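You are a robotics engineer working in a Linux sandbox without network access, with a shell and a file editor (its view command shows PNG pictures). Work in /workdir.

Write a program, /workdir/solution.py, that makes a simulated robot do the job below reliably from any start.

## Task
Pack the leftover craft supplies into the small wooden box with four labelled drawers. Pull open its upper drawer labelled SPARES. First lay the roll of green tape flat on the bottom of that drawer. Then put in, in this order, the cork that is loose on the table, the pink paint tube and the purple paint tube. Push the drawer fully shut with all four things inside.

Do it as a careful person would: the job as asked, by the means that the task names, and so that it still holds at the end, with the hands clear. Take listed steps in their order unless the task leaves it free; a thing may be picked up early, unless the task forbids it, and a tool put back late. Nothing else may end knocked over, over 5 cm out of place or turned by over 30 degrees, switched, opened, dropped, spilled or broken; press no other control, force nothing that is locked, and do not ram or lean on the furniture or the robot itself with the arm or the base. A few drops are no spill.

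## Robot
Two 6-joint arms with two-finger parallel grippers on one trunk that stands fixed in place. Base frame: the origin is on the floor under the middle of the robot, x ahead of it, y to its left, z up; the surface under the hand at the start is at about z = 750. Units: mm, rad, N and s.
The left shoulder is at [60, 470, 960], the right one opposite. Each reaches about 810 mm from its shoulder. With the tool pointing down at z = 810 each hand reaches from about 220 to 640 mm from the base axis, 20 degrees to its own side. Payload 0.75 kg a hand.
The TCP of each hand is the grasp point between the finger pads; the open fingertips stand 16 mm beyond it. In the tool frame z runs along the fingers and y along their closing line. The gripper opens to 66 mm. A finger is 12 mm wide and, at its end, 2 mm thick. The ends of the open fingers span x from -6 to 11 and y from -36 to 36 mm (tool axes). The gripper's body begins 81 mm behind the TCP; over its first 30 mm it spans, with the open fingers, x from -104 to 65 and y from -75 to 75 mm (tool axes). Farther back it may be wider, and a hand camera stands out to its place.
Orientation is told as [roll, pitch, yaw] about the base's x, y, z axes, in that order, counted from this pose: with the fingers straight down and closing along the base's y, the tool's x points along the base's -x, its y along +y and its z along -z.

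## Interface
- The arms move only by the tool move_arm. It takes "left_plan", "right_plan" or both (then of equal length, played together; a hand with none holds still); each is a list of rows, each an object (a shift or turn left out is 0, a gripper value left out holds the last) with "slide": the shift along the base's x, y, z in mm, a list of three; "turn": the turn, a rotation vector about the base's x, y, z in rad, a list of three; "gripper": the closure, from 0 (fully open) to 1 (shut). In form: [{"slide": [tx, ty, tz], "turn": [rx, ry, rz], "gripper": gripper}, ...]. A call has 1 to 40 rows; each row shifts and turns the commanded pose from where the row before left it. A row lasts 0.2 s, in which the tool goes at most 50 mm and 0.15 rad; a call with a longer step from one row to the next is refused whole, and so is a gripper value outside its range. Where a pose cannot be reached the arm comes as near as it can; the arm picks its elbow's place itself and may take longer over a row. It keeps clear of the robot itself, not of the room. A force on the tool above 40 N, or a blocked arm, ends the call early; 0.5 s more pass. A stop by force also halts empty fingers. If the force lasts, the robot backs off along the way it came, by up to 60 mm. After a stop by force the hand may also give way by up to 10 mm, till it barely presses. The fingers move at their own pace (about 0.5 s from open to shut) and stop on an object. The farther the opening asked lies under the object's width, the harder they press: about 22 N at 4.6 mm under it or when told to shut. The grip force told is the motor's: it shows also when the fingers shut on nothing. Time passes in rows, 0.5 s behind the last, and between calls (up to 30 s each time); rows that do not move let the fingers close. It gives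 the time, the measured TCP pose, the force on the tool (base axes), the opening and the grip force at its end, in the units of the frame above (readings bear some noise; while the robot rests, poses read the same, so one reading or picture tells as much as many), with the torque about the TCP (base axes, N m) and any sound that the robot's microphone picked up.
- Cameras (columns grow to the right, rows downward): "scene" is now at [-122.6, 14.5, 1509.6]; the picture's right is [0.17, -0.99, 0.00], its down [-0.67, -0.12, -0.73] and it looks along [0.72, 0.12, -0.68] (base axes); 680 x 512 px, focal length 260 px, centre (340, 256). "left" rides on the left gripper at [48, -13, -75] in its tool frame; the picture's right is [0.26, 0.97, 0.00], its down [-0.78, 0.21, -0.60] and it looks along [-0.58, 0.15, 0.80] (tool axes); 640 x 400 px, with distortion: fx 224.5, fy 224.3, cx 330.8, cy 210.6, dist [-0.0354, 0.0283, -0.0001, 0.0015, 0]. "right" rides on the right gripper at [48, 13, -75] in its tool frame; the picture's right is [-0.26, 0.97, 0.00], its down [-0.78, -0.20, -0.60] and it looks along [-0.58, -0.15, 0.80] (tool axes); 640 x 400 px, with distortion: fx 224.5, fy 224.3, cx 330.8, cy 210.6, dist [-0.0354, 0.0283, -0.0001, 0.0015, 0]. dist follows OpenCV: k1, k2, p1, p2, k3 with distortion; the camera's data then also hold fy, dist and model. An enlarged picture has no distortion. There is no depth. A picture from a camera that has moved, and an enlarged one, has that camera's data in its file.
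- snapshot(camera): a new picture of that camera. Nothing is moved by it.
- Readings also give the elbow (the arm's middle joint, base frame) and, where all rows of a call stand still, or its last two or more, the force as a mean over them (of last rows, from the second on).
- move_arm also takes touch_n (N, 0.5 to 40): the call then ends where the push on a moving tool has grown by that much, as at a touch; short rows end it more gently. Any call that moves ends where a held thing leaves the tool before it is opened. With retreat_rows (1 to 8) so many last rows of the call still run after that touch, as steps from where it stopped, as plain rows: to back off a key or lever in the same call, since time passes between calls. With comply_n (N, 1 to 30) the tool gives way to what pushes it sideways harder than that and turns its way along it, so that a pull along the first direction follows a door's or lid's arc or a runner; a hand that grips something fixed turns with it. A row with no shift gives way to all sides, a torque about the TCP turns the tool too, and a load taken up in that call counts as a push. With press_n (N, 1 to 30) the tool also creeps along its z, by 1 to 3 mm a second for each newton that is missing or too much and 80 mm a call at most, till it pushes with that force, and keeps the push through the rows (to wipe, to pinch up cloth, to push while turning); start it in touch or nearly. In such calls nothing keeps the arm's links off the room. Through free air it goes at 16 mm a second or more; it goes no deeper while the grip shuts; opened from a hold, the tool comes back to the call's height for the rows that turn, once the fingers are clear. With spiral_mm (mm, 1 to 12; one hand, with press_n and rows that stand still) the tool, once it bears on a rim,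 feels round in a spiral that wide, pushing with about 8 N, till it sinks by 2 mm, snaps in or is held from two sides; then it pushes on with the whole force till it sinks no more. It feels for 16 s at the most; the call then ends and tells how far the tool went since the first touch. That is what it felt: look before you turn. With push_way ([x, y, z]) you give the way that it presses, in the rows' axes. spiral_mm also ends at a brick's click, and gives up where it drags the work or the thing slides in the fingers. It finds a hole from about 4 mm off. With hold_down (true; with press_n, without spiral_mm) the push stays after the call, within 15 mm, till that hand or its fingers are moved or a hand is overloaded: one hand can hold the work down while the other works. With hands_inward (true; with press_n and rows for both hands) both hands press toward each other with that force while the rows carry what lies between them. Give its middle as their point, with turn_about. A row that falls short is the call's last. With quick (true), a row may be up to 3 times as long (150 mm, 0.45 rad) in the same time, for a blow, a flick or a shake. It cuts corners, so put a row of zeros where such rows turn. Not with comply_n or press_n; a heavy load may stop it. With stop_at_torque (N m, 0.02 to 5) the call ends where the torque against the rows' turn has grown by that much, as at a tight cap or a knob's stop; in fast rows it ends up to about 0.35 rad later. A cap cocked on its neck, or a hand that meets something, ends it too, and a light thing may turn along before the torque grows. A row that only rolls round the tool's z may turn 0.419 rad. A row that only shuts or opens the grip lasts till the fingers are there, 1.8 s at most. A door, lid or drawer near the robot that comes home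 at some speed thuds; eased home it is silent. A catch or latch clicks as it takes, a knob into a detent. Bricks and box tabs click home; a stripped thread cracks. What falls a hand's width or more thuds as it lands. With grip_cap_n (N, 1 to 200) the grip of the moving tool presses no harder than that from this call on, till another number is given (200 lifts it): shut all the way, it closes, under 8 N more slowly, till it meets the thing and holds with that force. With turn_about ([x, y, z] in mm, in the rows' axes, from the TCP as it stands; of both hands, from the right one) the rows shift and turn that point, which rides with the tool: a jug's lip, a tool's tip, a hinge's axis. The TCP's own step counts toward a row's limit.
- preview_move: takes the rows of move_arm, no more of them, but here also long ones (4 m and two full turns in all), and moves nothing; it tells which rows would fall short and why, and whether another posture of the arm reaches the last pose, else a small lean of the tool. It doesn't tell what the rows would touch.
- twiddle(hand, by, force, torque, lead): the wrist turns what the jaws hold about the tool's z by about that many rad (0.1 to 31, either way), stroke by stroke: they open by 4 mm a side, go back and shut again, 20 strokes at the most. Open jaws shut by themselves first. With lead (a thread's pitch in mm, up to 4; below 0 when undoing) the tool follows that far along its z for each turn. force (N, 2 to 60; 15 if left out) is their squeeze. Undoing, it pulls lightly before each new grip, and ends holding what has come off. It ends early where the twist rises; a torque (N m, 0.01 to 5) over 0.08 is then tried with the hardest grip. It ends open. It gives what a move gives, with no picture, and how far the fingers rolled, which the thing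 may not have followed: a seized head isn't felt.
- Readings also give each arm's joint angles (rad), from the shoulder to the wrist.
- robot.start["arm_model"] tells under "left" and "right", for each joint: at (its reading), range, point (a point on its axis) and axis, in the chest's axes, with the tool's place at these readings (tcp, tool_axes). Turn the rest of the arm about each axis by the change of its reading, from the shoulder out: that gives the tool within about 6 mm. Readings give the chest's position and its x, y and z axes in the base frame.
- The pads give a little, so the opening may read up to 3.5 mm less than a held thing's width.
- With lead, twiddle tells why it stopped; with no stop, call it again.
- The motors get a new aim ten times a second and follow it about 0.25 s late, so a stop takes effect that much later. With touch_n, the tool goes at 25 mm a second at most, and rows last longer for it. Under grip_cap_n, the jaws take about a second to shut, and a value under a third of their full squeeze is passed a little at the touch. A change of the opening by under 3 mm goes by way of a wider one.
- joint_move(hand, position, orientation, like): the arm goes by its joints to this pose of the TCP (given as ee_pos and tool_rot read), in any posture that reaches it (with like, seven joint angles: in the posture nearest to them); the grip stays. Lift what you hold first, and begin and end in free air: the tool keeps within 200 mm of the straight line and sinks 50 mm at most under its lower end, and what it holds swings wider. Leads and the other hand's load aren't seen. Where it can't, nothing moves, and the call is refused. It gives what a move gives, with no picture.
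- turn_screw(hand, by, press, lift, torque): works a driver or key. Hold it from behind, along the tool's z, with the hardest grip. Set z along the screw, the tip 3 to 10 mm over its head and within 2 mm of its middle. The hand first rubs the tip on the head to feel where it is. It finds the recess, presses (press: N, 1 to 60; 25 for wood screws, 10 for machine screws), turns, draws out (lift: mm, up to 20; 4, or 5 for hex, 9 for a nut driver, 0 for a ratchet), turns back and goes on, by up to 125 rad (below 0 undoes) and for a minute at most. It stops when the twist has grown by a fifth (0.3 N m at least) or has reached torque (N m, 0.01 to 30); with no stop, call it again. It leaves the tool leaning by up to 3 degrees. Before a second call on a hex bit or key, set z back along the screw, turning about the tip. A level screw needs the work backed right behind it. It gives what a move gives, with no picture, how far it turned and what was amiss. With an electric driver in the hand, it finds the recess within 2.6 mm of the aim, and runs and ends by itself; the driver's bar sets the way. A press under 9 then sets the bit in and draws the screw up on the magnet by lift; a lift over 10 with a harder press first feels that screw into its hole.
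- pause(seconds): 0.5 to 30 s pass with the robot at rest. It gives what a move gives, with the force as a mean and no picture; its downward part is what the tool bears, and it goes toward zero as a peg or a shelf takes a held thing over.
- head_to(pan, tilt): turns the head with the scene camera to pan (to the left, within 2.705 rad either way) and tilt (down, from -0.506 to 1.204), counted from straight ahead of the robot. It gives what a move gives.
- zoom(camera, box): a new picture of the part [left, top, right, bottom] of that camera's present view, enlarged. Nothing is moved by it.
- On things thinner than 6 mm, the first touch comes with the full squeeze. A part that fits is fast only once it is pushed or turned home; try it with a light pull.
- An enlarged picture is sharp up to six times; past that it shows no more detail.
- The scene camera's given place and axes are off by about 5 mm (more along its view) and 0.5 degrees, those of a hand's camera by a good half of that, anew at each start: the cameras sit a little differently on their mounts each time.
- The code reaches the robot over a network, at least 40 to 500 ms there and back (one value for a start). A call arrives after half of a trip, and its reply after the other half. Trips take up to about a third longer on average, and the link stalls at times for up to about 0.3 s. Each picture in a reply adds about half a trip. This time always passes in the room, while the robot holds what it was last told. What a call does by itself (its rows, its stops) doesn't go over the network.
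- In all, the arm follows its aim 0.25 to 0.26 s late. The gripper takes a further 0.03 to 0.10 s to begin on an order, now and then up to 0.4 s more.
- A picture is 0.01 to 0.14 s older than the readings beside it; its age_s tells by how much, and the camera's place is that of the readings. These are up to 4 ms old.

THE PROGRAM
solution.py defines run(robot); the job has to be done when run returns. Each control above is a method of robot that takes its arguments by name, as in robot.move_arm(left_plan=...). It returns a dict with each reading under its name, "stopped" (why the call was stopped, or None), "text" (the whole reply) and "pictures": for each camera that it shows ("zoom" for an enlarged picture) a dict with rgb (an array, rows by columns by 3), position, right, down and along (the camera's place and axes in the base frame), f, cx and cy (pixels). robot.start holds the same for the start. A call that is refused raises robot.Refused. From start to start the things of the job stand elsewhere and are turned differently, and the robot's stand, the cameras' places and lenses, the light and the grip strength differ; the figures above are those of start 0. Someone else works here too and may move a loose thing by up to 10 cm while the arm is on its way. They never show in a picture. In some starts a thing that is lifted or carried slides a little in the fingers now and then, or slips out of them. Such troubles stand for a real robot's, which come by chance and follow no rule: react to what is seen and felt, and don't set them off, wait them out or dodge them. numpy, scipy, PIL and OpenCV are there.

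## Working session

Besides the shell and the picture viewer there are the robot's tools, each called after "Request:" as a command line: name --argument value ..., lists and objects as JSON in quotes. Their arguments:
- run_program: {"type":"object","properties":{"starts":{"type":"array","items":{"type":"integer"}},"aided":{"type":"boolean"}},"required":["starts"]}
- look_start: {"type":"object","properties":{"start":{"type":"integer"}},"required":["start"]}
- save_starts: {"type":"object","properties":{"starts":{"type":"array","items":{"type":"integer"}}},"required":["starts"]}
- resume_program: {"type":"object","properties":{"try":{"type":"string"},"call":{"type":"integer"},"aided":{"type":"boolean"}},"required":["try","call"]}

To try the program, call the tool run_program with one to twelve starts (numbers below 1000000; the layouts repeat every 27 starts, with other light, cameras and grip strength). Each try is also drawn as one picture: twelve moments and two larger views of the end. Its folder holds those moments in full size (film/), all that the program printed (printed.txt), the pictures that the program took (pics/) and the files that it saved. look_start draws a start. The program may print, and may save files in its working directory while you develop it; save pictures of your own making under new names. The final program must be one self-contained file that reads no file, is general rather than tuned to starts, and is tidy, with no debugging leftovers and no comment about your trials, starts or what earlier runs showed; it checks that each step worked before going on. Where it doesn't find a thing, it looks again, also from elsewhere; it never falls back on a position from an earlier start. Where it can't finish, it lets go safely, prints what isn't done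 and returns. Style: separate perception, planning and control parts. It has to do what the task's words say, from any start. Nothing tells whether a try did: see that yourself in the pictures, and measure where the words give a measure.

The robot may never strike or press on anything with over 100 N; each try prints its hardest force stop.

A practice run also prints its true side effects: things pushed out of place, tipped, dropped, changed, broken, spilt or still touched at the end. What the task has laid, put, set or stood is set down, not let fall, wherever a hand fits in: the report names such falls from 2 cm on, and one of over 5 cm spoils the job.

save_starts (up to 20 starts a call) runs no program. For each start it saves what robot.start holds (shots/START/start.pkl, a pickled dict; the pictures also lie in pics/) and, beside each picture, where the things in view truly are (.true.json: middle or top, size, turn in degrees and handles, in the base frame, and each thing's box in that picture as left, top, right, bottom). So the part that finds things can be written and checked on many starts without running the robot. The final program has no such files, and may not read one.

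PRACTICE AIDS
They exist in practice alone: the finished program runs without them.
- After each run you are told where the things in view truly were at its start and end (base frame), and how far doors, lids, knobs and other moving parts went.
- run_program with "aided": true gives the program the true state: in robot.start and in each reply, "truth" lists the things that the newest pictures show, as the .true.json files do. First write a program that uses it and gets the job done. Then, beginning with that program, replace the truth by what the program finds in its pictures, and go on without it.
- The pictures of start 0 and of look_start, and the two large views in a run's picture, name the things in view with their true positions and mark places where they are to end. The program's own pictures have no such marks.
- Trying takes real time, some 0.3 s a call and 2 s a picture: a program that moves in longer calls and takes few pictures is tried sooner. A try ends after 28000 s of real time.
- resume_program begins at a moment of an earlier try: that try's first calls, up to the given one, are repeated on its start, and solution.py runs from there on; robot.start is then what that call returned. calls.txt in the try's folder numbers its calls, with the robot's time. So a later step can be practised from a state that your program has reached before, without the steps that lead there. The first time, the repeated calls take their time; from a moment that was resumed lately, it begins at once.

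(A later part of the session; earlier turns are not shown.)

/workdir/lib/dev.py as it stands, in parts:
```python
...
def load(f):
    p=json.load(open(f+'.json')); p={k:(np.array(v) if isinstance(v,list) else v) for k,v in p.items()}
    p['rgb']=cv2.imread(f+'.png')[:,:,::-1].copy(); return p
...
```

Request:
run_program --starts '[200,201,202,203,204,205,206,207,208,209,210,211]'

```text
start 200: the program ran to its end; ended at 411 s after 204 calls; force stops 0; side effects: none; picture: runs/022_start200/film.png
truly, at the start (base frame, mm): spares drawer middle [594.0, -1.0, 867.0], slid to 0.0 (shut 0.0, open 95.0); insulating tape middle [385.0, 118.0, 759.0], turned -84.0 degrees; bottle cork middle [350.0, 190.0, 766.0], turned -65.0 degrees; pink paint tube middle [484.0, -149.0, 754.0], turned -90.0 degrees; purple paint tube middle [453.0, -240.0, 755.0], turned -90.0 degrees; pink paint tube cap middle [440.0, -149.0, 757.0], turned -90.0 degrees; purple paint tube cap middle [409.0, -240.0, 758.0], turned -90.0 degrees; tubes drawer middle [594.0, 101.0, 867.0], slid to 0.0 (shut 0.0, open 95.0); mini drawer chest middle [600.0, 50.0, 835.0], turned -90.0 degrees; corks drawer middle [594.0, 101.0, 785.0], slid to 0.0 (shut 0.0, open 95.0); kitchen scale tare button middle [522.0, 270.0, 769.0], slid to -0.0 (shut 0.0, open 2.0)
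truly, at the end (base frame, mm): spares drawer middle [596.0, 1.0, 867.0], slid to 0.0 (shut 0.0, open 95.0); insulating tape middle [599.0, 6.0, 854.0], turned 72.0 degrees; bottle cork middle [599.0, 5.0, 861.0], turned -120.0 degrees; pink paint tube middle [606.0, 30.0, 867.0], turned -98.0 degrees; purple paint tube middle [585.0, 18.0, 875.0], turned -75.0 degrees; yellow sand jar lid middle [545.0, -325.0, 755.0], turned -90.0 degrees; yellow sand jar middle [625.0, -385.0, 789.0], turned -98.0 degrees
truly, parts that move: spares drawer slides from 0 (shut) to 95 (open) mm: 0 at the start, 0 to 94.6 on the way, 0 at the end; tubes drawer slides from 0 (shut) to 95 (open) mm: 0 at the start, 0 to 0 on the way, 0 at the end; corks drawer slides from 0 (shut) to 95 (open) mm: 0 at the start, 0 to 0 on the way, 0 at the end; kitchen scale tare button slides from 0 (shut) to 2 (open) mm: -0 at the start, -0 to -0 on the way, -0 at the end; sticks drawer slides from 0 (shut) to 95 (open) mm: 0 at the start, 0 to 0 on the way, 0 at the end; dial turns from 0 (shut) to 355 (open) degrees: 0 at the start, 0 to 0 on the way, 0 at the end
Done: all four things are in the drawer, and it is shut.

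start 201: the program ran to its end; ended at 466 s after 240 calls; force stops 0; side effects: none; picture: runs/022_start201/film.png
truly, at the start (base frame, mm): spares drawer middle [594.0, -51.0, 867.0], slid to 0.0 (shut 0.0, open 95.0); insulating tape middle [346.0, 140.0, 759.0], turned 162.0 degrees; mini spares top [595.0, -51.0, 844.0], turned -90.0 degrees; bottle cork middle [361.0, 238.0, 766.0], turned -3.0 degrees; pink paint tube middle [484.0, -199.0, 754.0], turned -90.0 degrees; purple paint tube middle [453.0, -290.0, 755.0], turned -90.0 degrees; tubes drawer middle [594.0, 51.0, 867.0], slid to 0.0 (shut 0.0, open 95.0); pink paint tube cap middle [440.0, -199.0, 757.0], turned -90.0 degrees; purple paint tube cap middle [409.0, -290.0, 758.0], turned -90.0 degrees; mini drawer chest middle [600.0, 0.0, 835.0], turned -90.0 degrees; kitchen scale tare button middle [522.0, 220.0, 769.0], slid to -0.0 (shut 0.0, open 2.0); corks drawer middle [594.0, 51.0, 785.0], slid to 0.0 (shut 0.0, open 95.0)
truly, at the end (base frame, mm): spares drawer middle [595.0, -50.0, 867.0], slid to -0.0 (shut 0.0, open 95.0); insulating tape middle [574.0, -48.0, 854.0], turned -173.0 degrees; bottle cork middle [571.0, -52.0, 862.0], turned -121.0 degrees; pink paint tube middle [619.0, -45.0, 861.0], turned -126.0 degrees; purple paint tube middle [600.0, -53.0, 869.0], turned -127.0 degrees; yellow sand jar lid middle [545.0, -375.0, 755.0], turned -90.0 degrees; yellow sand jar middle [625.0, -435.0, 789.0], turned -98.0 degrees
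truly, parts that move: spares drawer slides from 0 (shut) to 95 (open) mm: 0 at the start, 0 to 93.5 on the way, -0 at the end; tubes drawer slides from 0 (shut) to 95 (open) mm: 0 at the start, 0 to 0 on the way, 0 at the end; kitchen scale tare button slides from 0 (shut) to 2 (open) mm: -0 at the start, -0 to -0 on the way, -0 at the end; corks drawer slides from 0 (shut) to 95 (open) mm: 0 at the start, 0 to 0 on the way, 0 at the end; sticks drawer slides from 0 (shut) to 95 (open) mm: 0 at the start, 0 to 0.2 on the way, 0.2 at the end; dial turns from 0 (shut) to 355 (open) degrees: 0 at the start, 0 to 0 on the way, 0 at the end
Looking again: the cork is no longer where it was
Done: all four things are in the drawer, and it is shut.

start 202: the program ran to its end; ended at 421 s after 238 calls; force stops 0; side effects: none; picture: runs/022_start202/film.png
truly, at the start (base frame, mm): spares drawer middle [594.0, -1.0, 867.0], slid to 0.0 (shut 0.0, open 95.0); insulating tape middle [275.0, 202.0, 759.0], turned -91.0 degrees; bottle cork middle [411.0, 269.0, 766.0], turned -74.0 degrees; pink paint tube middle [484.0, -149.0, 754.0], turned -90.0 degrees; purple paint tube middle [454.0, -240.0, 755.0], turned -90.0 degrees; pink paint tube cap middle [440.0, -149.0, 757.0], turned -90.0 degrees; purple paint tube cap middle [409.0, -240.0, 758.0], turned -90.0 degrees; tubes drawer middle [594.0, 101.0, 867.0], slid to 0.0 (shut 0.0, open 95.0); mini drawer chest middle [600.0, 50.0, 835.0], turned -90.0 degrees; kitchen scale tare button middle [522.0, 271.0, 769.0], slid to -0.0 (shut 0.0, open 2.0); corks drawer middle [594.0, 101.0, 785.0], slid to 0.0 (shut 0.0, open 95.0)
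truly, at the end (base frame, mm): spares drawer middle [624.0, 6.0, 867.0], slid to 0.1 (shut 0.0, open 95.0); insulating tape middle [620.0, 12.0, 854.0], turned -153.0 degrees; bottle cork middle [620.0, 9.0, 860.0], turned -74.0 degrees; pink paint tube middle [634.0, 34.0, 871.0], turned 112.0 degrees; purple paint tube middle [633.0, -28.0, 853.0], turned -83.0 degrees; yellow sand jar lid middle [545.0, -325.0, 755.0], turned -90.0 degrees; kitchen scale tare button middle [522.0, 271.0, 769.0], slid to -0.0 (shut 0.0, open 2.0)
truly, parts that move: spares drawer slides from 0 (shut) to 95 (open) mm: 0 at the start, 0 to 94.1 on the way, 0.1 at the end; tubes drawer slides from 0 (shut) to 95 (open) mm: 0 at the start, 0 to 0 on the way, 0 at the end; kitchen scale tare button slides from 0 (shut) to 2 (open) mm: -0 at the start, -0 to -0 on the way, -0 at the end; corks drawer slides from 0 (shut) to 95 (open) mm: 0 at the start, 0 to 0 on the way, 0 at the end; sticks drawer slides from 0 (shut) to 95 (open) mm: 0 at the start, 0 to 0.1 on the way, 0.1 at the end; dial turns from 0 (shut) to 355 (open) degrees: 0 at the start, 0 to 0 on the way, 0 at the end
Looking again: the hand is held back
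Done: all four things are in the drawer, and it is shut.

start 203: the program ran to its end; ended at 370 s after 217 calls; force stops 0; side effects: none; picture: runs/022_start203/film.png
truly, at the start (base frame, mm): spares drawer middle [544.0, 49.0, 867.0], slid to 0.0 (shut 0.0, open 95.0); insulating tape middle [240.0, 302.0, 759.0], turned 125.0 degrees; bottle cork middle [387.0, 130.0, 766.0], turned 62.0 degrees; pink paint tube middle [434.0, -99.0, 754.0], turned -90.0 degrees; purple paint tube middle [404.0, -190.0, 755.0], turned -90.0 degrees; pink paint tube cap middle [390.0, -99.0, 757.0], turned -90.0 degrees; purple paint tube cap middle [359.0, -190.0, 758.0], turned -90.0 degrees; tubes drawer middle [544.0, 151.0, 867.0], slid to 0.0 (shut 0.0, open 95.0); mini drawer chest middle [550.0, 100.0, 835.0], turned -90.0 degrees; corks drawer middle [544.0, 151.0, 785.0], slid to 0.0 (shut 0.0, open 95.0); sticks drawer middle [544.0, 49.0, 785.0], slid to 0.0 (shut 0.0, open 95.0); kitchen scale tare button middle [472.0, 320.0, 769.0], slid to -0.0 (shut 0.0, open 2.0); yellow sand jar lid middle [495.0, -275.0, 755.0], turned -90.0 degrees
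truly, at the end (base frame, mm): spares drawer middle [545.0, 49.0, 867.0], slid to -0.0 (shut 0.0, open 95.0); insulating tape middle [522.0, 44.0, 854.0], turned 131.0 degrees; bottle cork middle [525.0, 50.0, 860.0], turned 42.0 degrees; kitchen scale tare button middle [472.0, 320.0, 769.0], slid to -0.0 (shut 0.0, open 2.0); kitchen scale middle [555.0, 380.0, 759.0], turned -87.0 degrees; plate middle [604.0, -543.0, 761.0], turned -90.0 degrees; yellow sand jar middle [575.0, -335.0, 789.0], turned -98.0 degrees; yellow sand jar lid middle [495.0, -275.0, 755.0], turned -90.0 degrees; teaspoon middle [540.0, -705.0, 757.0], turned 4.0 degrees
truly, parts that move: spares drawer slides from 0 (shut) to 95 (open) mm: 0 at the start, 0 to 93.9 on the way, -0 at the end; tubes drawer slides from 0 (shut) to 95 (open) mm: 0 at the start, 0 to 0.1 on the way, 0.1 at the end; corks drawer slides from 0 (shut) to 95 (open) mm: 0 at the start, 0 to 0.1 on the way, 0.1 at the end; sticks drawer slides from 0 (shut) to 95 (open) mm: 0 at the start, 0 to 0 on the way, 0 at the end; kitchen scale tare button slides from 0 (shut) to 2 (open) mm: -0 at the start, -0 to -0 on the way, -0 at the end; dial turns from 0 (shut) to 355 (open) degrees: 0 at the start, 0 to 0 on the way, 0 at the end
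Done: all four things are in the drawer, and it is shut.

start 204: the program ran to its end; ended at 398 s after 220 calls; force stops 0; side effects: none; picture: runs/022_start204/film.png
truly, at the start (base frame, mm): spares drawer middle [594.0, -1.0, 867.0], slid to 0.0 (shut 0.0, open 95.0); insulating tape middle [288.0, 217.0, 759.0], turned -61.0 degrees; bottle cork middle [490.0, 179.0, 766.0], turned -50.0 degrees; pink paint tube middle [484.0, -149.0, 754.0], turned -90.0 degrees; purple paint tube middle [453.0, -240.0, 755.0], turned -90.0 degrees; pink paint tube cap middle [440.0, -149.0, 757.0], turned -90.0 degrees; purple paint tube cap middle [409.0, -240.0, 758.0], turned -90.0 degrees; tubes drawer middle [594.0, 101.0, 867.0], slid to 0.0 (shut 0.0, open 95.0)
truly, at the end (base frame, mm): spares drawer middle [594.0, -1.0, 867.0], slid to -0.0 (shut 0.0, open 95.0); insulating tape middle [577.0, -6.0, 854.0], turned 19.0 degrees; bottle cork middle [577.0, -8.0, 860.0], turned -108.0 degrees; pink paint tube middle [609.0, 33.0, 848.0], turned -92.0 degrees; purple paint tube middle [597.0, 19.0, 869.0], turned -82.0 degrees; yellow sand jar lid middle [545.0, -325.0, 755.0], turned -90.0 degrees
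truly, parts that move: spares drawer slides from 0 (shut) to 95 (open) mm: 0 at the start, 0 to 95 on the way, -0 at the end; tubes drawer slides from 0 (shut) to 95 (open) mm: 0 at the start, 0 to 0.1 on the way, 0.1 at the end; kitchen scale tare button slides from 0 (shut) to 2 (open) mm: -0 at the start, -0 to -0 on the way, -0 at the end; small-tools drawer slides from 0 (shut) to 320 (open) mm: 0 at the start, 0 to 0 on the way, 0 at the end; corks drawer slides from 0 (shut) to 95 (open) mm: 0 at the start, 0 to 0 on the way, 0 at the end; sticks drawer slides from 0 (shut) to 95 (open) mm: 0 at the start, 0 to 0 on the way, 0 at the end; dial turns from 0 (shut) to 355 (open) degrees: 0 at the start, 0 to 0 on the way, 0 at the end; banding wheel plate turns from 0 (shut) to 360 (open) degrees: -0 at the start, -0 to -0 on the way, -0 at the end
Looking again: the cork is no longer where it was
Done: all four things are in the drawer, and it is shut.

start 205: the program ran to its end; ended at 367 s after 196 calls; force stops 0; side effects: none; picture: runs/022_start205/film.png
truly, at the start (base frame, mm): spares drawer middle [594.0, -1.0, 867.0], slid to 0.0 (shut 0.0, open 95.0); insulating tape middle [303.0, 221.0, 759.0], turned 95.0 degrees; bottle cork middle [382.0, 310.0, 766.0], turned 102.0 degrees; pink paint tube middle [484.0, -149.0, 754.0], turned -90.0 degrees; purple paint tube middle [454.0, -240.0, 755.0], turned -90.0 degrees; pink paint tube cap middle [440.0, -149.0, 757.0], turned -90.0 degrees; purple paint tube cap middle [409.0, -240.0, 758.0], turned -90.0 degrees; tubes drawer middle [594.0, 101.0, 867.0], slid to 0.0 (shut 0.0, open 95.0); mini drawer chest middle [600.0, 50.0, 835.0], turned -90.0 degrees; kitchen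 scale tare button middle [522.0, 271.0, 769.0], slid to -0.0 (shut 0.0, open 2.0); sticks drawer middle [594.0, -1.0, 785.0], slid to 0.0 (shut 0.0, open 95.0)
truly, at the end (base frame, mm): spares drawer middle [594.0, -2.0, 867.0], slid to 0.7 (shut 0.0, open 95.0); insulating tape middle [580.0, -4.0, 854.0], turned -9.0 degrees; bottle cork middle [578.0, -11.0, 861.0], turned -68.0 degrees; pink paint tube middle [608.0, 0.0, 867.0], turned -129.0 degrees; purple paint tube middle [591.0, 2.0, 876.0], turned -99.0 degrees; yellow sand jar lid middle [545.0, -325.0, 755.0], turned -90.0 degrees; kitchen scale tare button middle [522.0, 271.0, 769.0], slid to -0.0 (shut 0.0, open 2.0)
truly, parts that move: spares drawer slides from 0 (shut) to 95 (open) mm: 0 at the start, 0 to 92.9 on the way, 0.7 at the end; tubes drawer slides from 0 (shut) to 95 (open) mm: 0 at the start, 0 to 0.1 on the way, 0.1 at the end; kitchen scale tare button slides from 0 (shut) to 2 (open) mm: -0 at the start, -0 to -0 on the way, -0 at the end; sticks drawer slides from 0 (shut) to 95 (open) mm: 0 at the start, 0 to 0 on the way, 0 at the end; corks drawer slides from 0 (shut) to 95 (open) mm: 0 at the start, 0 to 0.1 on the way, 0.1 at the end; dial turns from 0 (shut) to 355 (open) degrees: 0 at the start, 0 to 0 on the way, 0 at the end
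Done: all four things are in the drawer, and it is shut.

start 206: the program ran to its end; ended at 439 s after 219 calls; force stops 0; side effects: none; picture: runs/022_start206/film.png
truly, at the start (base frame, mm): spares drawer middle [594.0, -1.0, 867.0], slid to 0.0 (shut 0.0, open 95.0); insulating tape middle [262.0, 295.0, 759.0], turned 166.0 degrees; bottle cork middle [460.0, 95.0, 766.0], turned 68.0 degrees; pink paint tube middle [484.0, -149.0, 754.0], turned -90.0 degrees; purple paint tube middle [453.0, -240.0, 755.0], turned -90.0 degrees; pink paint tube cap middle [440.0, -149.0, 757.0], turned -90.0 degrees; purple paint tube cap middle [409.0, -240.0, 758.0], turned -90.0 degrees; tubes drawer middle [594.0, 101.0, 867.0], slid to 0.0 (shut 0.0, open 95.0); mini drawer chest middle [600.0, 50.0, 835.0], turned -90.0 degrees; kitchen scale tare button middle [522.0, 270.0, 769.0], slid to -0.0 (shut 0.0, open 2.0)
truly, at the end (base frame, mm): spares drawer middle [595.0, 0.0, 867.0], slid to -0.0 (shut 0.0, open 95.0); insulating tape middle [590.0, 0.0, 854.0], turned -20.0 degrees; bottle cork middle [591.0, -7.0, 862.0], turned 48.0 degrees; pink paint tube middle [607.0, 23.0, 867.0], turned -87.0 degrees; purple paint tube middle [599.0, 7.0, 872.0], turned -90.0 degrees; yellow sand jar lid middle [545.0, -325.0, 755.0], turned -90.0 degrees
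truly, parts that move: spares drawer slides from 0 (shut) to 95 (open) mm: 0 at the start, 0 to 94.9 on the way, -0 at the end; tubes drawer slides from 0 (shut) to 95 (open) mm: 0 at the start, 0 to 0.3 on the way, 0.3 at the end; kitchen scale tare button slides from 0 (shut) to 2 (open) mm: -0 at the start, -0 to -0 on the way, -0 at the end; corks drawer slides from 0 (shut) to 95 (open) mm: 0 at the start, 0 to 0.1 on the way, 0.1 at the end; sticks drawer slides from 0 (shut) to 95 (open) mm: 0 at the start, 0 to 0 on the way, 0 at the end; dial turns from 0 (shut) to 355 (open) degrees: 0 at the start, 0 to 0 on the way, 0 at the end
Done: all four things are in the drawer, and it is shut.

start 207: the program ran to its end; ended at 448 s after 201 calls; force stops 0; side effects: none; picture: runs/022_start207/film.png
truly, at the start (base frame, mm): spares drawer middle [594.0, -1.0, 867.0], slid to 0.0 (shut 0.0, open 95.0); insulating tape middle [414.0, 205.0, 759.0], turned 99.0 degrees; bottle cork middle [319.0, 160.0, 766.0], turned 73.0 degrees; pink paint tube middle [484.0, -149.0, 754.0], turned -90.0 degrees; purple paint tube middle [453.0, -240.0, 755.0], turned -90.0 degrees; pink paint tube cap middle [440.0, -149.0, 757.0], turned -90.0 degrees; purple paint tube cap middle [409.0, -240.0, 758.0], turned -90.0 degrees; tubes drawer middle [594.0, 101.0, 867.0], slid to 0.0 (shut 0.0, open 95.0); mini drawer chest middle [600.0, 50.0, 835.0], turned -90.0 degrees; kitchen scale tare button middle [522.0, 270.0, 769.0], slid to -0.0 (shut 0.0, open 2.0); corks drawer middle [594.0, 101.0, 785.0], slid to 0.0 (shut 0.0, open 95.0)
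truly, at the end (base frame, mm): spares drawer middle [594.0, -1.0, 867.0], slid to 0.0 (shut 0.0, open 95.0); insulating tape middle [580.0, -7.0, 854.0], turned -37.0 degrees; bottle cork middle [580.0, -4.0, 861.0], turned 136.0 degrees; pink paint tube middle [609.0, 32.0, 848.0], turned -91.0 degrees; purple paint tube middle [610.0, 31.0, 858.0], turned -91.0 degrees; yellow sand jar lid middle [545.0, -325.0, 755.0], turned -90.0 degrees
truly, parts that move: spares drawer slides from 0 (shut) to 95 (open) mm: 0 at the start, 0 to 93.5 on the way, 0 at the end; tubes drawer slides from 0 (shut) to 95 (open) mm: 0 at the start, 0 to 0.1 on the way, 0 at the end; kitchen scale tare button slides from 0 (shut) to 2 (open) mm: -0 at the start, -0 to -0 on the way, -0 at the end; corks drawer slides from 0 (shut) to 95 (open) mm: 0 at the start, 0 to 0.1 on the way, 0.1 at the end; sticks drawer slides from 0 (shut) to 95 (open) mm: 0 at the start, 0 to 0 on the way, 0 at the end; dial turns from 0 (shut) to 355 (open) degrees: 0 at the start, 0 to 0 on the way, 0 at the end
Done: all four things are in the drawer, and it is shut.

start 208: the program ran to its end; ended at 439 s after 200 calls; force stops 0; side effects: none; picture: runs/022_start208/film.png
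truly, at the start (base frame, mm): spares drawer middle [594.0, 49.0, 867.0], slid to 0.0 (shut 0.0, open 95.0); insulating tape middle [281.0, 313.0, 759.0], turned -58.0 degrees; bottle cork middle [418.0, 349.0, 766.0], turned 27.0 degrees; pink paint tube middle [484.0, -99.0, 754.0], turned -90.0 degrees; purple paint tube middle [454.0, -190.0, 755.0], turned -90.0 degrees; tubes drawer middle [594.0, 151.0, 867.0], slid to 0.0 (shut 0.0, open 95.0); pink paint tube cap middle [440.0, -99.0, 757.0], turned -90.0 degrees; purple paint tube cap middle [409.0, -190.0, 758.0], turned -90.0 degrees; mini drawer chest middle [600.0, 100.0, 835.0], turned -90.0 degrees; kitchen scale tare button middle [522.0, 320.0, 769.0], slid to -0.0 (shut 0.0, open 2.0); corks drawer middle [594.0, 151.0, 785.0], slid to 0.0 (shut 0.0, open 95.0); sticks drawer middle [594.0, 49.0, 785.0], slid to 0.0 (shut 0.0, open 95.0)
truly, at the end (base frame, mm): spares drawer middle [594.0, 49.0, 867.0], slid to -0.0 (shut 0.0, open 95.0); insulating tape middle [583.0, 44.0, 854.0], turned 104.0 degrees; bottle cork middle [589.0, 46.0, 861.0], turned -17.0 degrees; pink paint tube middle [608.0, 84.0, 852.0], turned 112.0 degrees; purple paint tube middle [608.0, 68.0, 869.0], turned -81.0 degrees; kitchen scale tare button middle [522.0, 320.0, 769.0], slid to -0.0 (shut 0.0, open 2.0)
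truly, parts that move: spares drawer slides from 0 (shut) to 95 (open) mm: 0 at the start, 0 to 95 on the way, -0 at the end; tubes drawer slides from 0 (shut) to 95 (open) mm: 0 at the start, 0 to 0 on the way, 0 at the end; kitchen scale tare button slides from 0 (shut) to 2 (open) mm: -0 at the start, -0 to -0 on the way, -0 at the end; corks drawer slides from 0 (shut) to 95 (open) mm: 0 at the start, 0 to 0.1 on the way, 0.1 at the end; sticks drawer slides from 0 (shut) to 95 (open) mm: 0 at the start, 0 to 0 on the way, 0 at the end; dial turns from 0 (shut) to 355 (open) degrees: 0 at the start, 0 to 0 on the way, 0 at the end
Done: all four things are in the drawer, and it is shut.

start 209: the program ran to its end; ended at 354 s after 201 calls; force stops 0; side effects: none; picture: runs/022_start209/film.png
truly, at the start (base frame, mm): spares drawer middle [594.0, -1.0, 867.0], slid to 0.0 (shut 0.0, open 95.0); insulating tape middle [256.0, 243.0, 759.0], turned -171.0 degrees; bottle cork middle [438.0, 240.0, 766.0], turned -25.0 degrees; pink paint tube middle [484.0, -149.0, 754.0], turned -90.0 degrees; purple paint tube middle [454.0, -240.0, 755.0], turned -90.0 degrees; tubes drawer middle [594.0, 101.0, 867.0], slid to 0.0 (shut 0.0, open 95.0); pink paint tube cap middle [440.0, -149.0, 757.0], turned -90.0 degrees; purple paint tube cap middle [409.0, -240.0, 758.0], turned -90.0 degrees; kitchen scale tare button middle [522.0, 271.0, 769.0], slid to -0.0 (shut 0.0, open 2.0); mini drawer chest middle [600.0, 50.0, 835.0], turned -90.0 degrees; corks drawer middle [594.0, 101.0, 785.0], slid to 0.0 (shut 0.0, open 95.0); sticks drawer middle [594.0, -1.0, 785.0], slid to 0.0 (shut 0.0, open 95.0)
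truly, at the end (base frame, mm): spares drawer middle [594.0, 0.0, 867.0], slid to -0.0 (shut 0.0, open 95.0); insulating tape middle [588.0, -3.0, 854.0], turned -124.0 degrees; bottle cork middle [590.0, -7.0, 861.0], turned -53.0 degrees; pink paint tube middle [601.0, 27.0, 867.0], turned -84.0 degrees; purple paint tube middle [607.0, 13.0, 870.0], turned -84.0 degrees; yellow sand jar lid middle [545.0, -325.0, 755.0], turned -90.0 degrees
truly, parts that move: spares drawer slides from 0 (shut) to 95 (open) mm: 0 at the start, 0 to 94.3 on the way, -0 at the end; tubes drawer slides from 0 (shut) to 95 (open) mm: 0 at the start, 0 to 0 on the way, 0 at the end; kitchen scale tare button slides from 0 (shut) to 2 (open) mm: -0 at the start, -0 to -0 on the way, -0 at the end; corks drawer slides from 0 (shut) to 95 (open) mm: 0 at the start, 0 to 0 on the way, 0 at the end; sticks drawer slides from 0 (shut) to 95 (open) mm: 0 at the start, 0 to 0 on the way, 0 at the end; dial turns from 0 (shut) to 355 (open) degrees: 0 at the start, 0 to 0 on the way, 0 at the end
Done: all four things are in the drawer, and it is shut.

start 210: the program ran to its end; ended at 492 s after 245 calls; force stops 0; side effects: none; picture: runs/022_start210/film.png
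truly, at the start (base frame, mm): spares drawer middle [594.0, 49.0, 867.0], slid to 0.0 (shut 0.0, open 95.0); insulating tape middle [319.0, 227.0, 759.0], turned -70.0 degrees; bottle cork middle [438.0, 374.0, 766.0], turned 125.0 degrees; pink paint tube middle [484.0, -99.0, 754.0], turned -90.0 degrees; purple paint tube middle [454.0, -190.0, 755.0], turned -90.0 degrees; tubes drawer middle [594.0, 151.0, 867.0], slid to 0.0 (shut 0.0, open 95.0); pink paint tube cap middle [440.0, -99.0, 757.0], turned -90.0 degrees; kitchen scale tare button middle [522.0, 321.0, 769.0], slid to -0.0 (shut 0.0, open 2.0); purple paint tube cap middle [409.0, -190.0, 758.0], turned -90.0 degrees; mini drawer chest middle [600.0, 100.0, 835.0], turned -90.0 degrees; corks drawer middle [594.0, 151.0, 785.0], slid to 0.0 (shut 0.0, open 95.0); kitchen scale middle [605.0, 380.0, 759.0], turned -87.0 degrees; sticks drawer middle [594.0, 49.0, 785.0], slid to 0.0 (shut 0.0, open 95.0)
truly, at the end (base frame, mm): spares drawer middle [595.0, 48.0, 867.0], slid to 0.0 (shut 0.0, open 95.0); insulating tape middle [577.0, 55.0, 854.0], turned 121.0 degrees; bottle cork middle [576.0, 52.0, 860.0], turned 13.0 degrees; kitchen scale tare button middle [522.0, 321.0, 769.0], slid to -0.0 (shut 0.0, open 2.0)
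truly, parts that move: spares drawer slides from 0 (shut) to 95 (open) mm: 0 at the start, 0 to 93.3 on the way, 0 at the end; tubes drawer slides from 0 (shut) to 95 (open) mm: 0 at the start, 0 to 0.2 on the way, 0.2 at the end; kitchen scale tare button slides from 0 (shut) to 2 (open) mm: -0 at the start, -0 to -0 on the way, -0 at the end; corks drawer slides from 0 (shut) to 95 (open) mm: 0 at the start, 0 to 0.2 on the way, 0.2 at the end; sticks drawer slides from 0 (shut) to 95 (open) mm: 0 at the start, 0 to 0 on the way, 0 at the end; dial turns from 0 (shut) to 355 (open) degrees: 0 at the start, 0 to 0 on the way, 0 at the end; small-tools drawer slides from 0 (shut) to 320 (open) mm: 0 at the start, 0 to 0 on the way, 0 at the end
Done: all four things are in the drawer, and it is shut.

start 211: the program ran to its end; ended at 356 s after 199 calls; force stops 0; side effects: none; picture: runs/022_start211/film.png
truly, at the start (base frame, mm): spares drawer middle [594.0, -1.0, 867.0], slid to 0.0 (shut 0.0, open 95.0); insulating tape middle [376.0, 315.0, 759.0], turned 92.0 degrees; bottle cork middle [320.0, 121.0, 766.0], turned 86.0 degrees; pink paint tube middle [484.0, -149.0, 754.0], turned -90.0 degrees; purple paint tube middle [453.0, -240.0, 755.0], turned -90.0 degrees; purple paint tube cap middle [409.0, -240.0, 758.0], turned -90.0 degrees; pink paint tube cap middle [440.0, -149.0, 757.0], turned -90.0 degrees; tubes drawer middle [594.0, 101.0, 867.0], slid to 0.0 (shut 0.0, open 95.0); mini drawer chest middle [600.0, 50.0, 835.0], turned -90.0 degrees; kitchen scale tare button middle [522.0, 270.0, 769.0], slid to -0.0 (shut 0.0, open 2.0); yellow sand jar lid middle [545.0, -325.0, 755.0], turned -90.0 degrees;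 corks drawer middle [594.0, 101.0, 785.0], slid to 0.0 (shut 0.0, open 95.0); sticks drawer middle [594.0, -1.0, 785.0], slid to 0.0 (shut 0.0, open 95.0)
truly, at the end (base frame, mm): spares drawer middle [595.0, -1.0, 867.0], slid to -0.0 (shut 0.0, open 95.0); insulating tape middle [590.0, -2.0, 854.0], turned -112.0 degrees; bottle cork middle [590.0, -8.0, 862.0], turned 156.0 degrees; pink paint tube middle [598.0, 27.0, 867.0], turned -86.0 degrees; purple paint tube middle [607.0, 7.0, 869.0], turned -93.0 degrees; kitchen scale tare button middle [522.0, 270.0, 769.0], slid to -0.0 (shut 0.0, open 2.0); yellow sand jar lid middle [545.0, -325.0, 755.0], turned -90.0 degrees
truly, parts that move: spares drawer slides from 0 (shut) to 95 (open) mm: 0 at the start, 0 to 93 on the way, -0 at the end; tubes drawer slides from 0 (shut) to 95 (open) mm: 0 at the start, 0 to 0.1 on the way, 0.1 at the end; kitchen scale tare button slides from 0 (shut) to 2 (open) mm: -0 at the start, -0 to -0 on the way, -0 at the end; corks drawer slides from 0 (shut) to 95 (open) mm: 0 at the start, 0 to 0 on the way, 0 at the end; sticks drawer slides from 0 (shut) to 95 (open) mm: 0 at the start, 0 to 0 on the way, 0 at the end; dial turns from 0 (shut) to 355 (open) degrees: 0 at the start, 0 to 0 on the way, 0 at the end
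Done: all four things are in the drawer, and it is shut.
```

```bash
cd /workdir; grep -nE "truth|trace|FAULT|open\(" solution.py; ls runs/022_start203/pics | tail -12 | tr '\n' ' '; echo; cat > lib/lastlook.py <<'E'
import sys,glob,cv2,numpy as np,os
ims=[]
for r in sys.argv[1:]:
    P=sorted(glob.glob('/workdir/runs/%s/pics/*.png'%r),key=lambda f:int(os.path.basename(f).split('_')[0]))
    best=None
    for a,b in zip(P,P[1:]):
        if 'zoom' not in a and 'zoom' in b:
            import json
            j=json.load(open(b[:-4]+'.json'))
            if j['f']>1150: best=b
    im=cv2.resize(cv2.imread(best),(320,241),interpolation=cv2.INTER_AREA)
    cv2.putText(im,r[9:]+' '+os.path.basename(best)[:3],(4,16),0,.55,(255,255,255),2); ims.append(im)
while len(ims)%4: ims.append(ims[0]*0)
cv2.imwrite('/workdir/view/a.png',np.vstack([np.hstack(ims[k:k+4]) for k in range(0,len(ims),4)]))
E
python lib/lastlook.py $(cd runs; ls -d 022_*)
```

```text
1646:    def is_open(self):
232_zoom.json 232_zoom.png 233_zoom.json 233_zoom.png 237_left.json 237_left.png 244_left.json 244_left.png 249_zoom.json 249_zoom.png 250_zoom.json 250_zoom.png 
```

View /workdir/view/a.png

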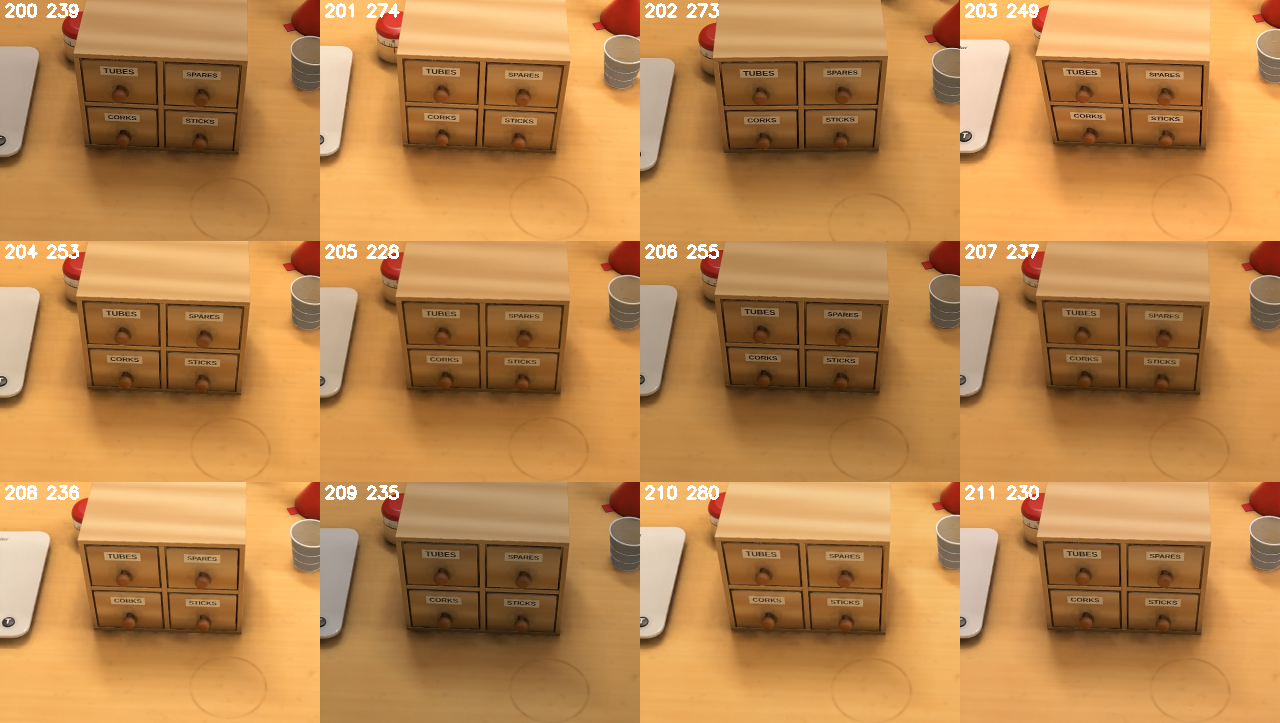

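```bash
cd /workdir; ls runs | tail -15; ls runs/022_start203/ runs/022_start203/pics | tail -40; tail -30 runs/022_start203/calls.txt; cmp solution.py final_v1.py && echo same
```

```text
021_start126
021_start127
021_start128
022_start200
022_start201
022_start202
022_start203
022_start204
022_start205
022_start206
022_start207
022_start208
022_start209
022_start210
022_start211
182_right.json
182_right.png
190_right.json
190_right.png
191_zoom.json
191_zoom.png
203_right.json
203_right.png
205_zoom.json
205_zoom.png
206_zoom.json
206_zoom.png
208_zoom.json
208_zoom.png
211_left.json
211_left.png
218_left.json
218_left.png
220_left.json
220_left.png
222_left.json
222_left.png
225_left.json
225_left.png
230_zoom.json
230_zoom.png
231_zoom.json
231_zoom.png
232_zoom.json
232_zoom.png
233_zoom.json
233_zoom.png
237_left.json
237_left.png
244_left.json
244_left.png
249_zoom.json
249_zoom.png
250_zoom.json
250_zoom.png
188 332.1 s move_arm
189 332.2 s snapshot
190 333.7 s move_arm
191 333.8 s snapshot
192 335.3 s move_arm
193 335.4 s snapshot
194 338.8 s move_arm
195 340.6 s move_arm
196 342.0 s move_arm
197 346.7 s move_arm
198 346.8 s zoom
199 347.1 s zoom
200 347.3 s zoom
201 347.6 s zoom
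202 352.7 s move_arm
203 353.5 s move_arm
204 353.6 s snapshot
205 355.1 s move_arm
206 355.9 s move_arm
207 356.8 s move_arm
208 358.0 s move_arm
209 359.0 s move_arm
210 359.8 s move_arm
211 359.9 s snapshot
212 361.7 s move_arm
213 363.6 s move_arm
214 365.0 s move_arm
215 369.7 s move_arm
216 369.8 s zoom
217 370.1 s zoom
same
```

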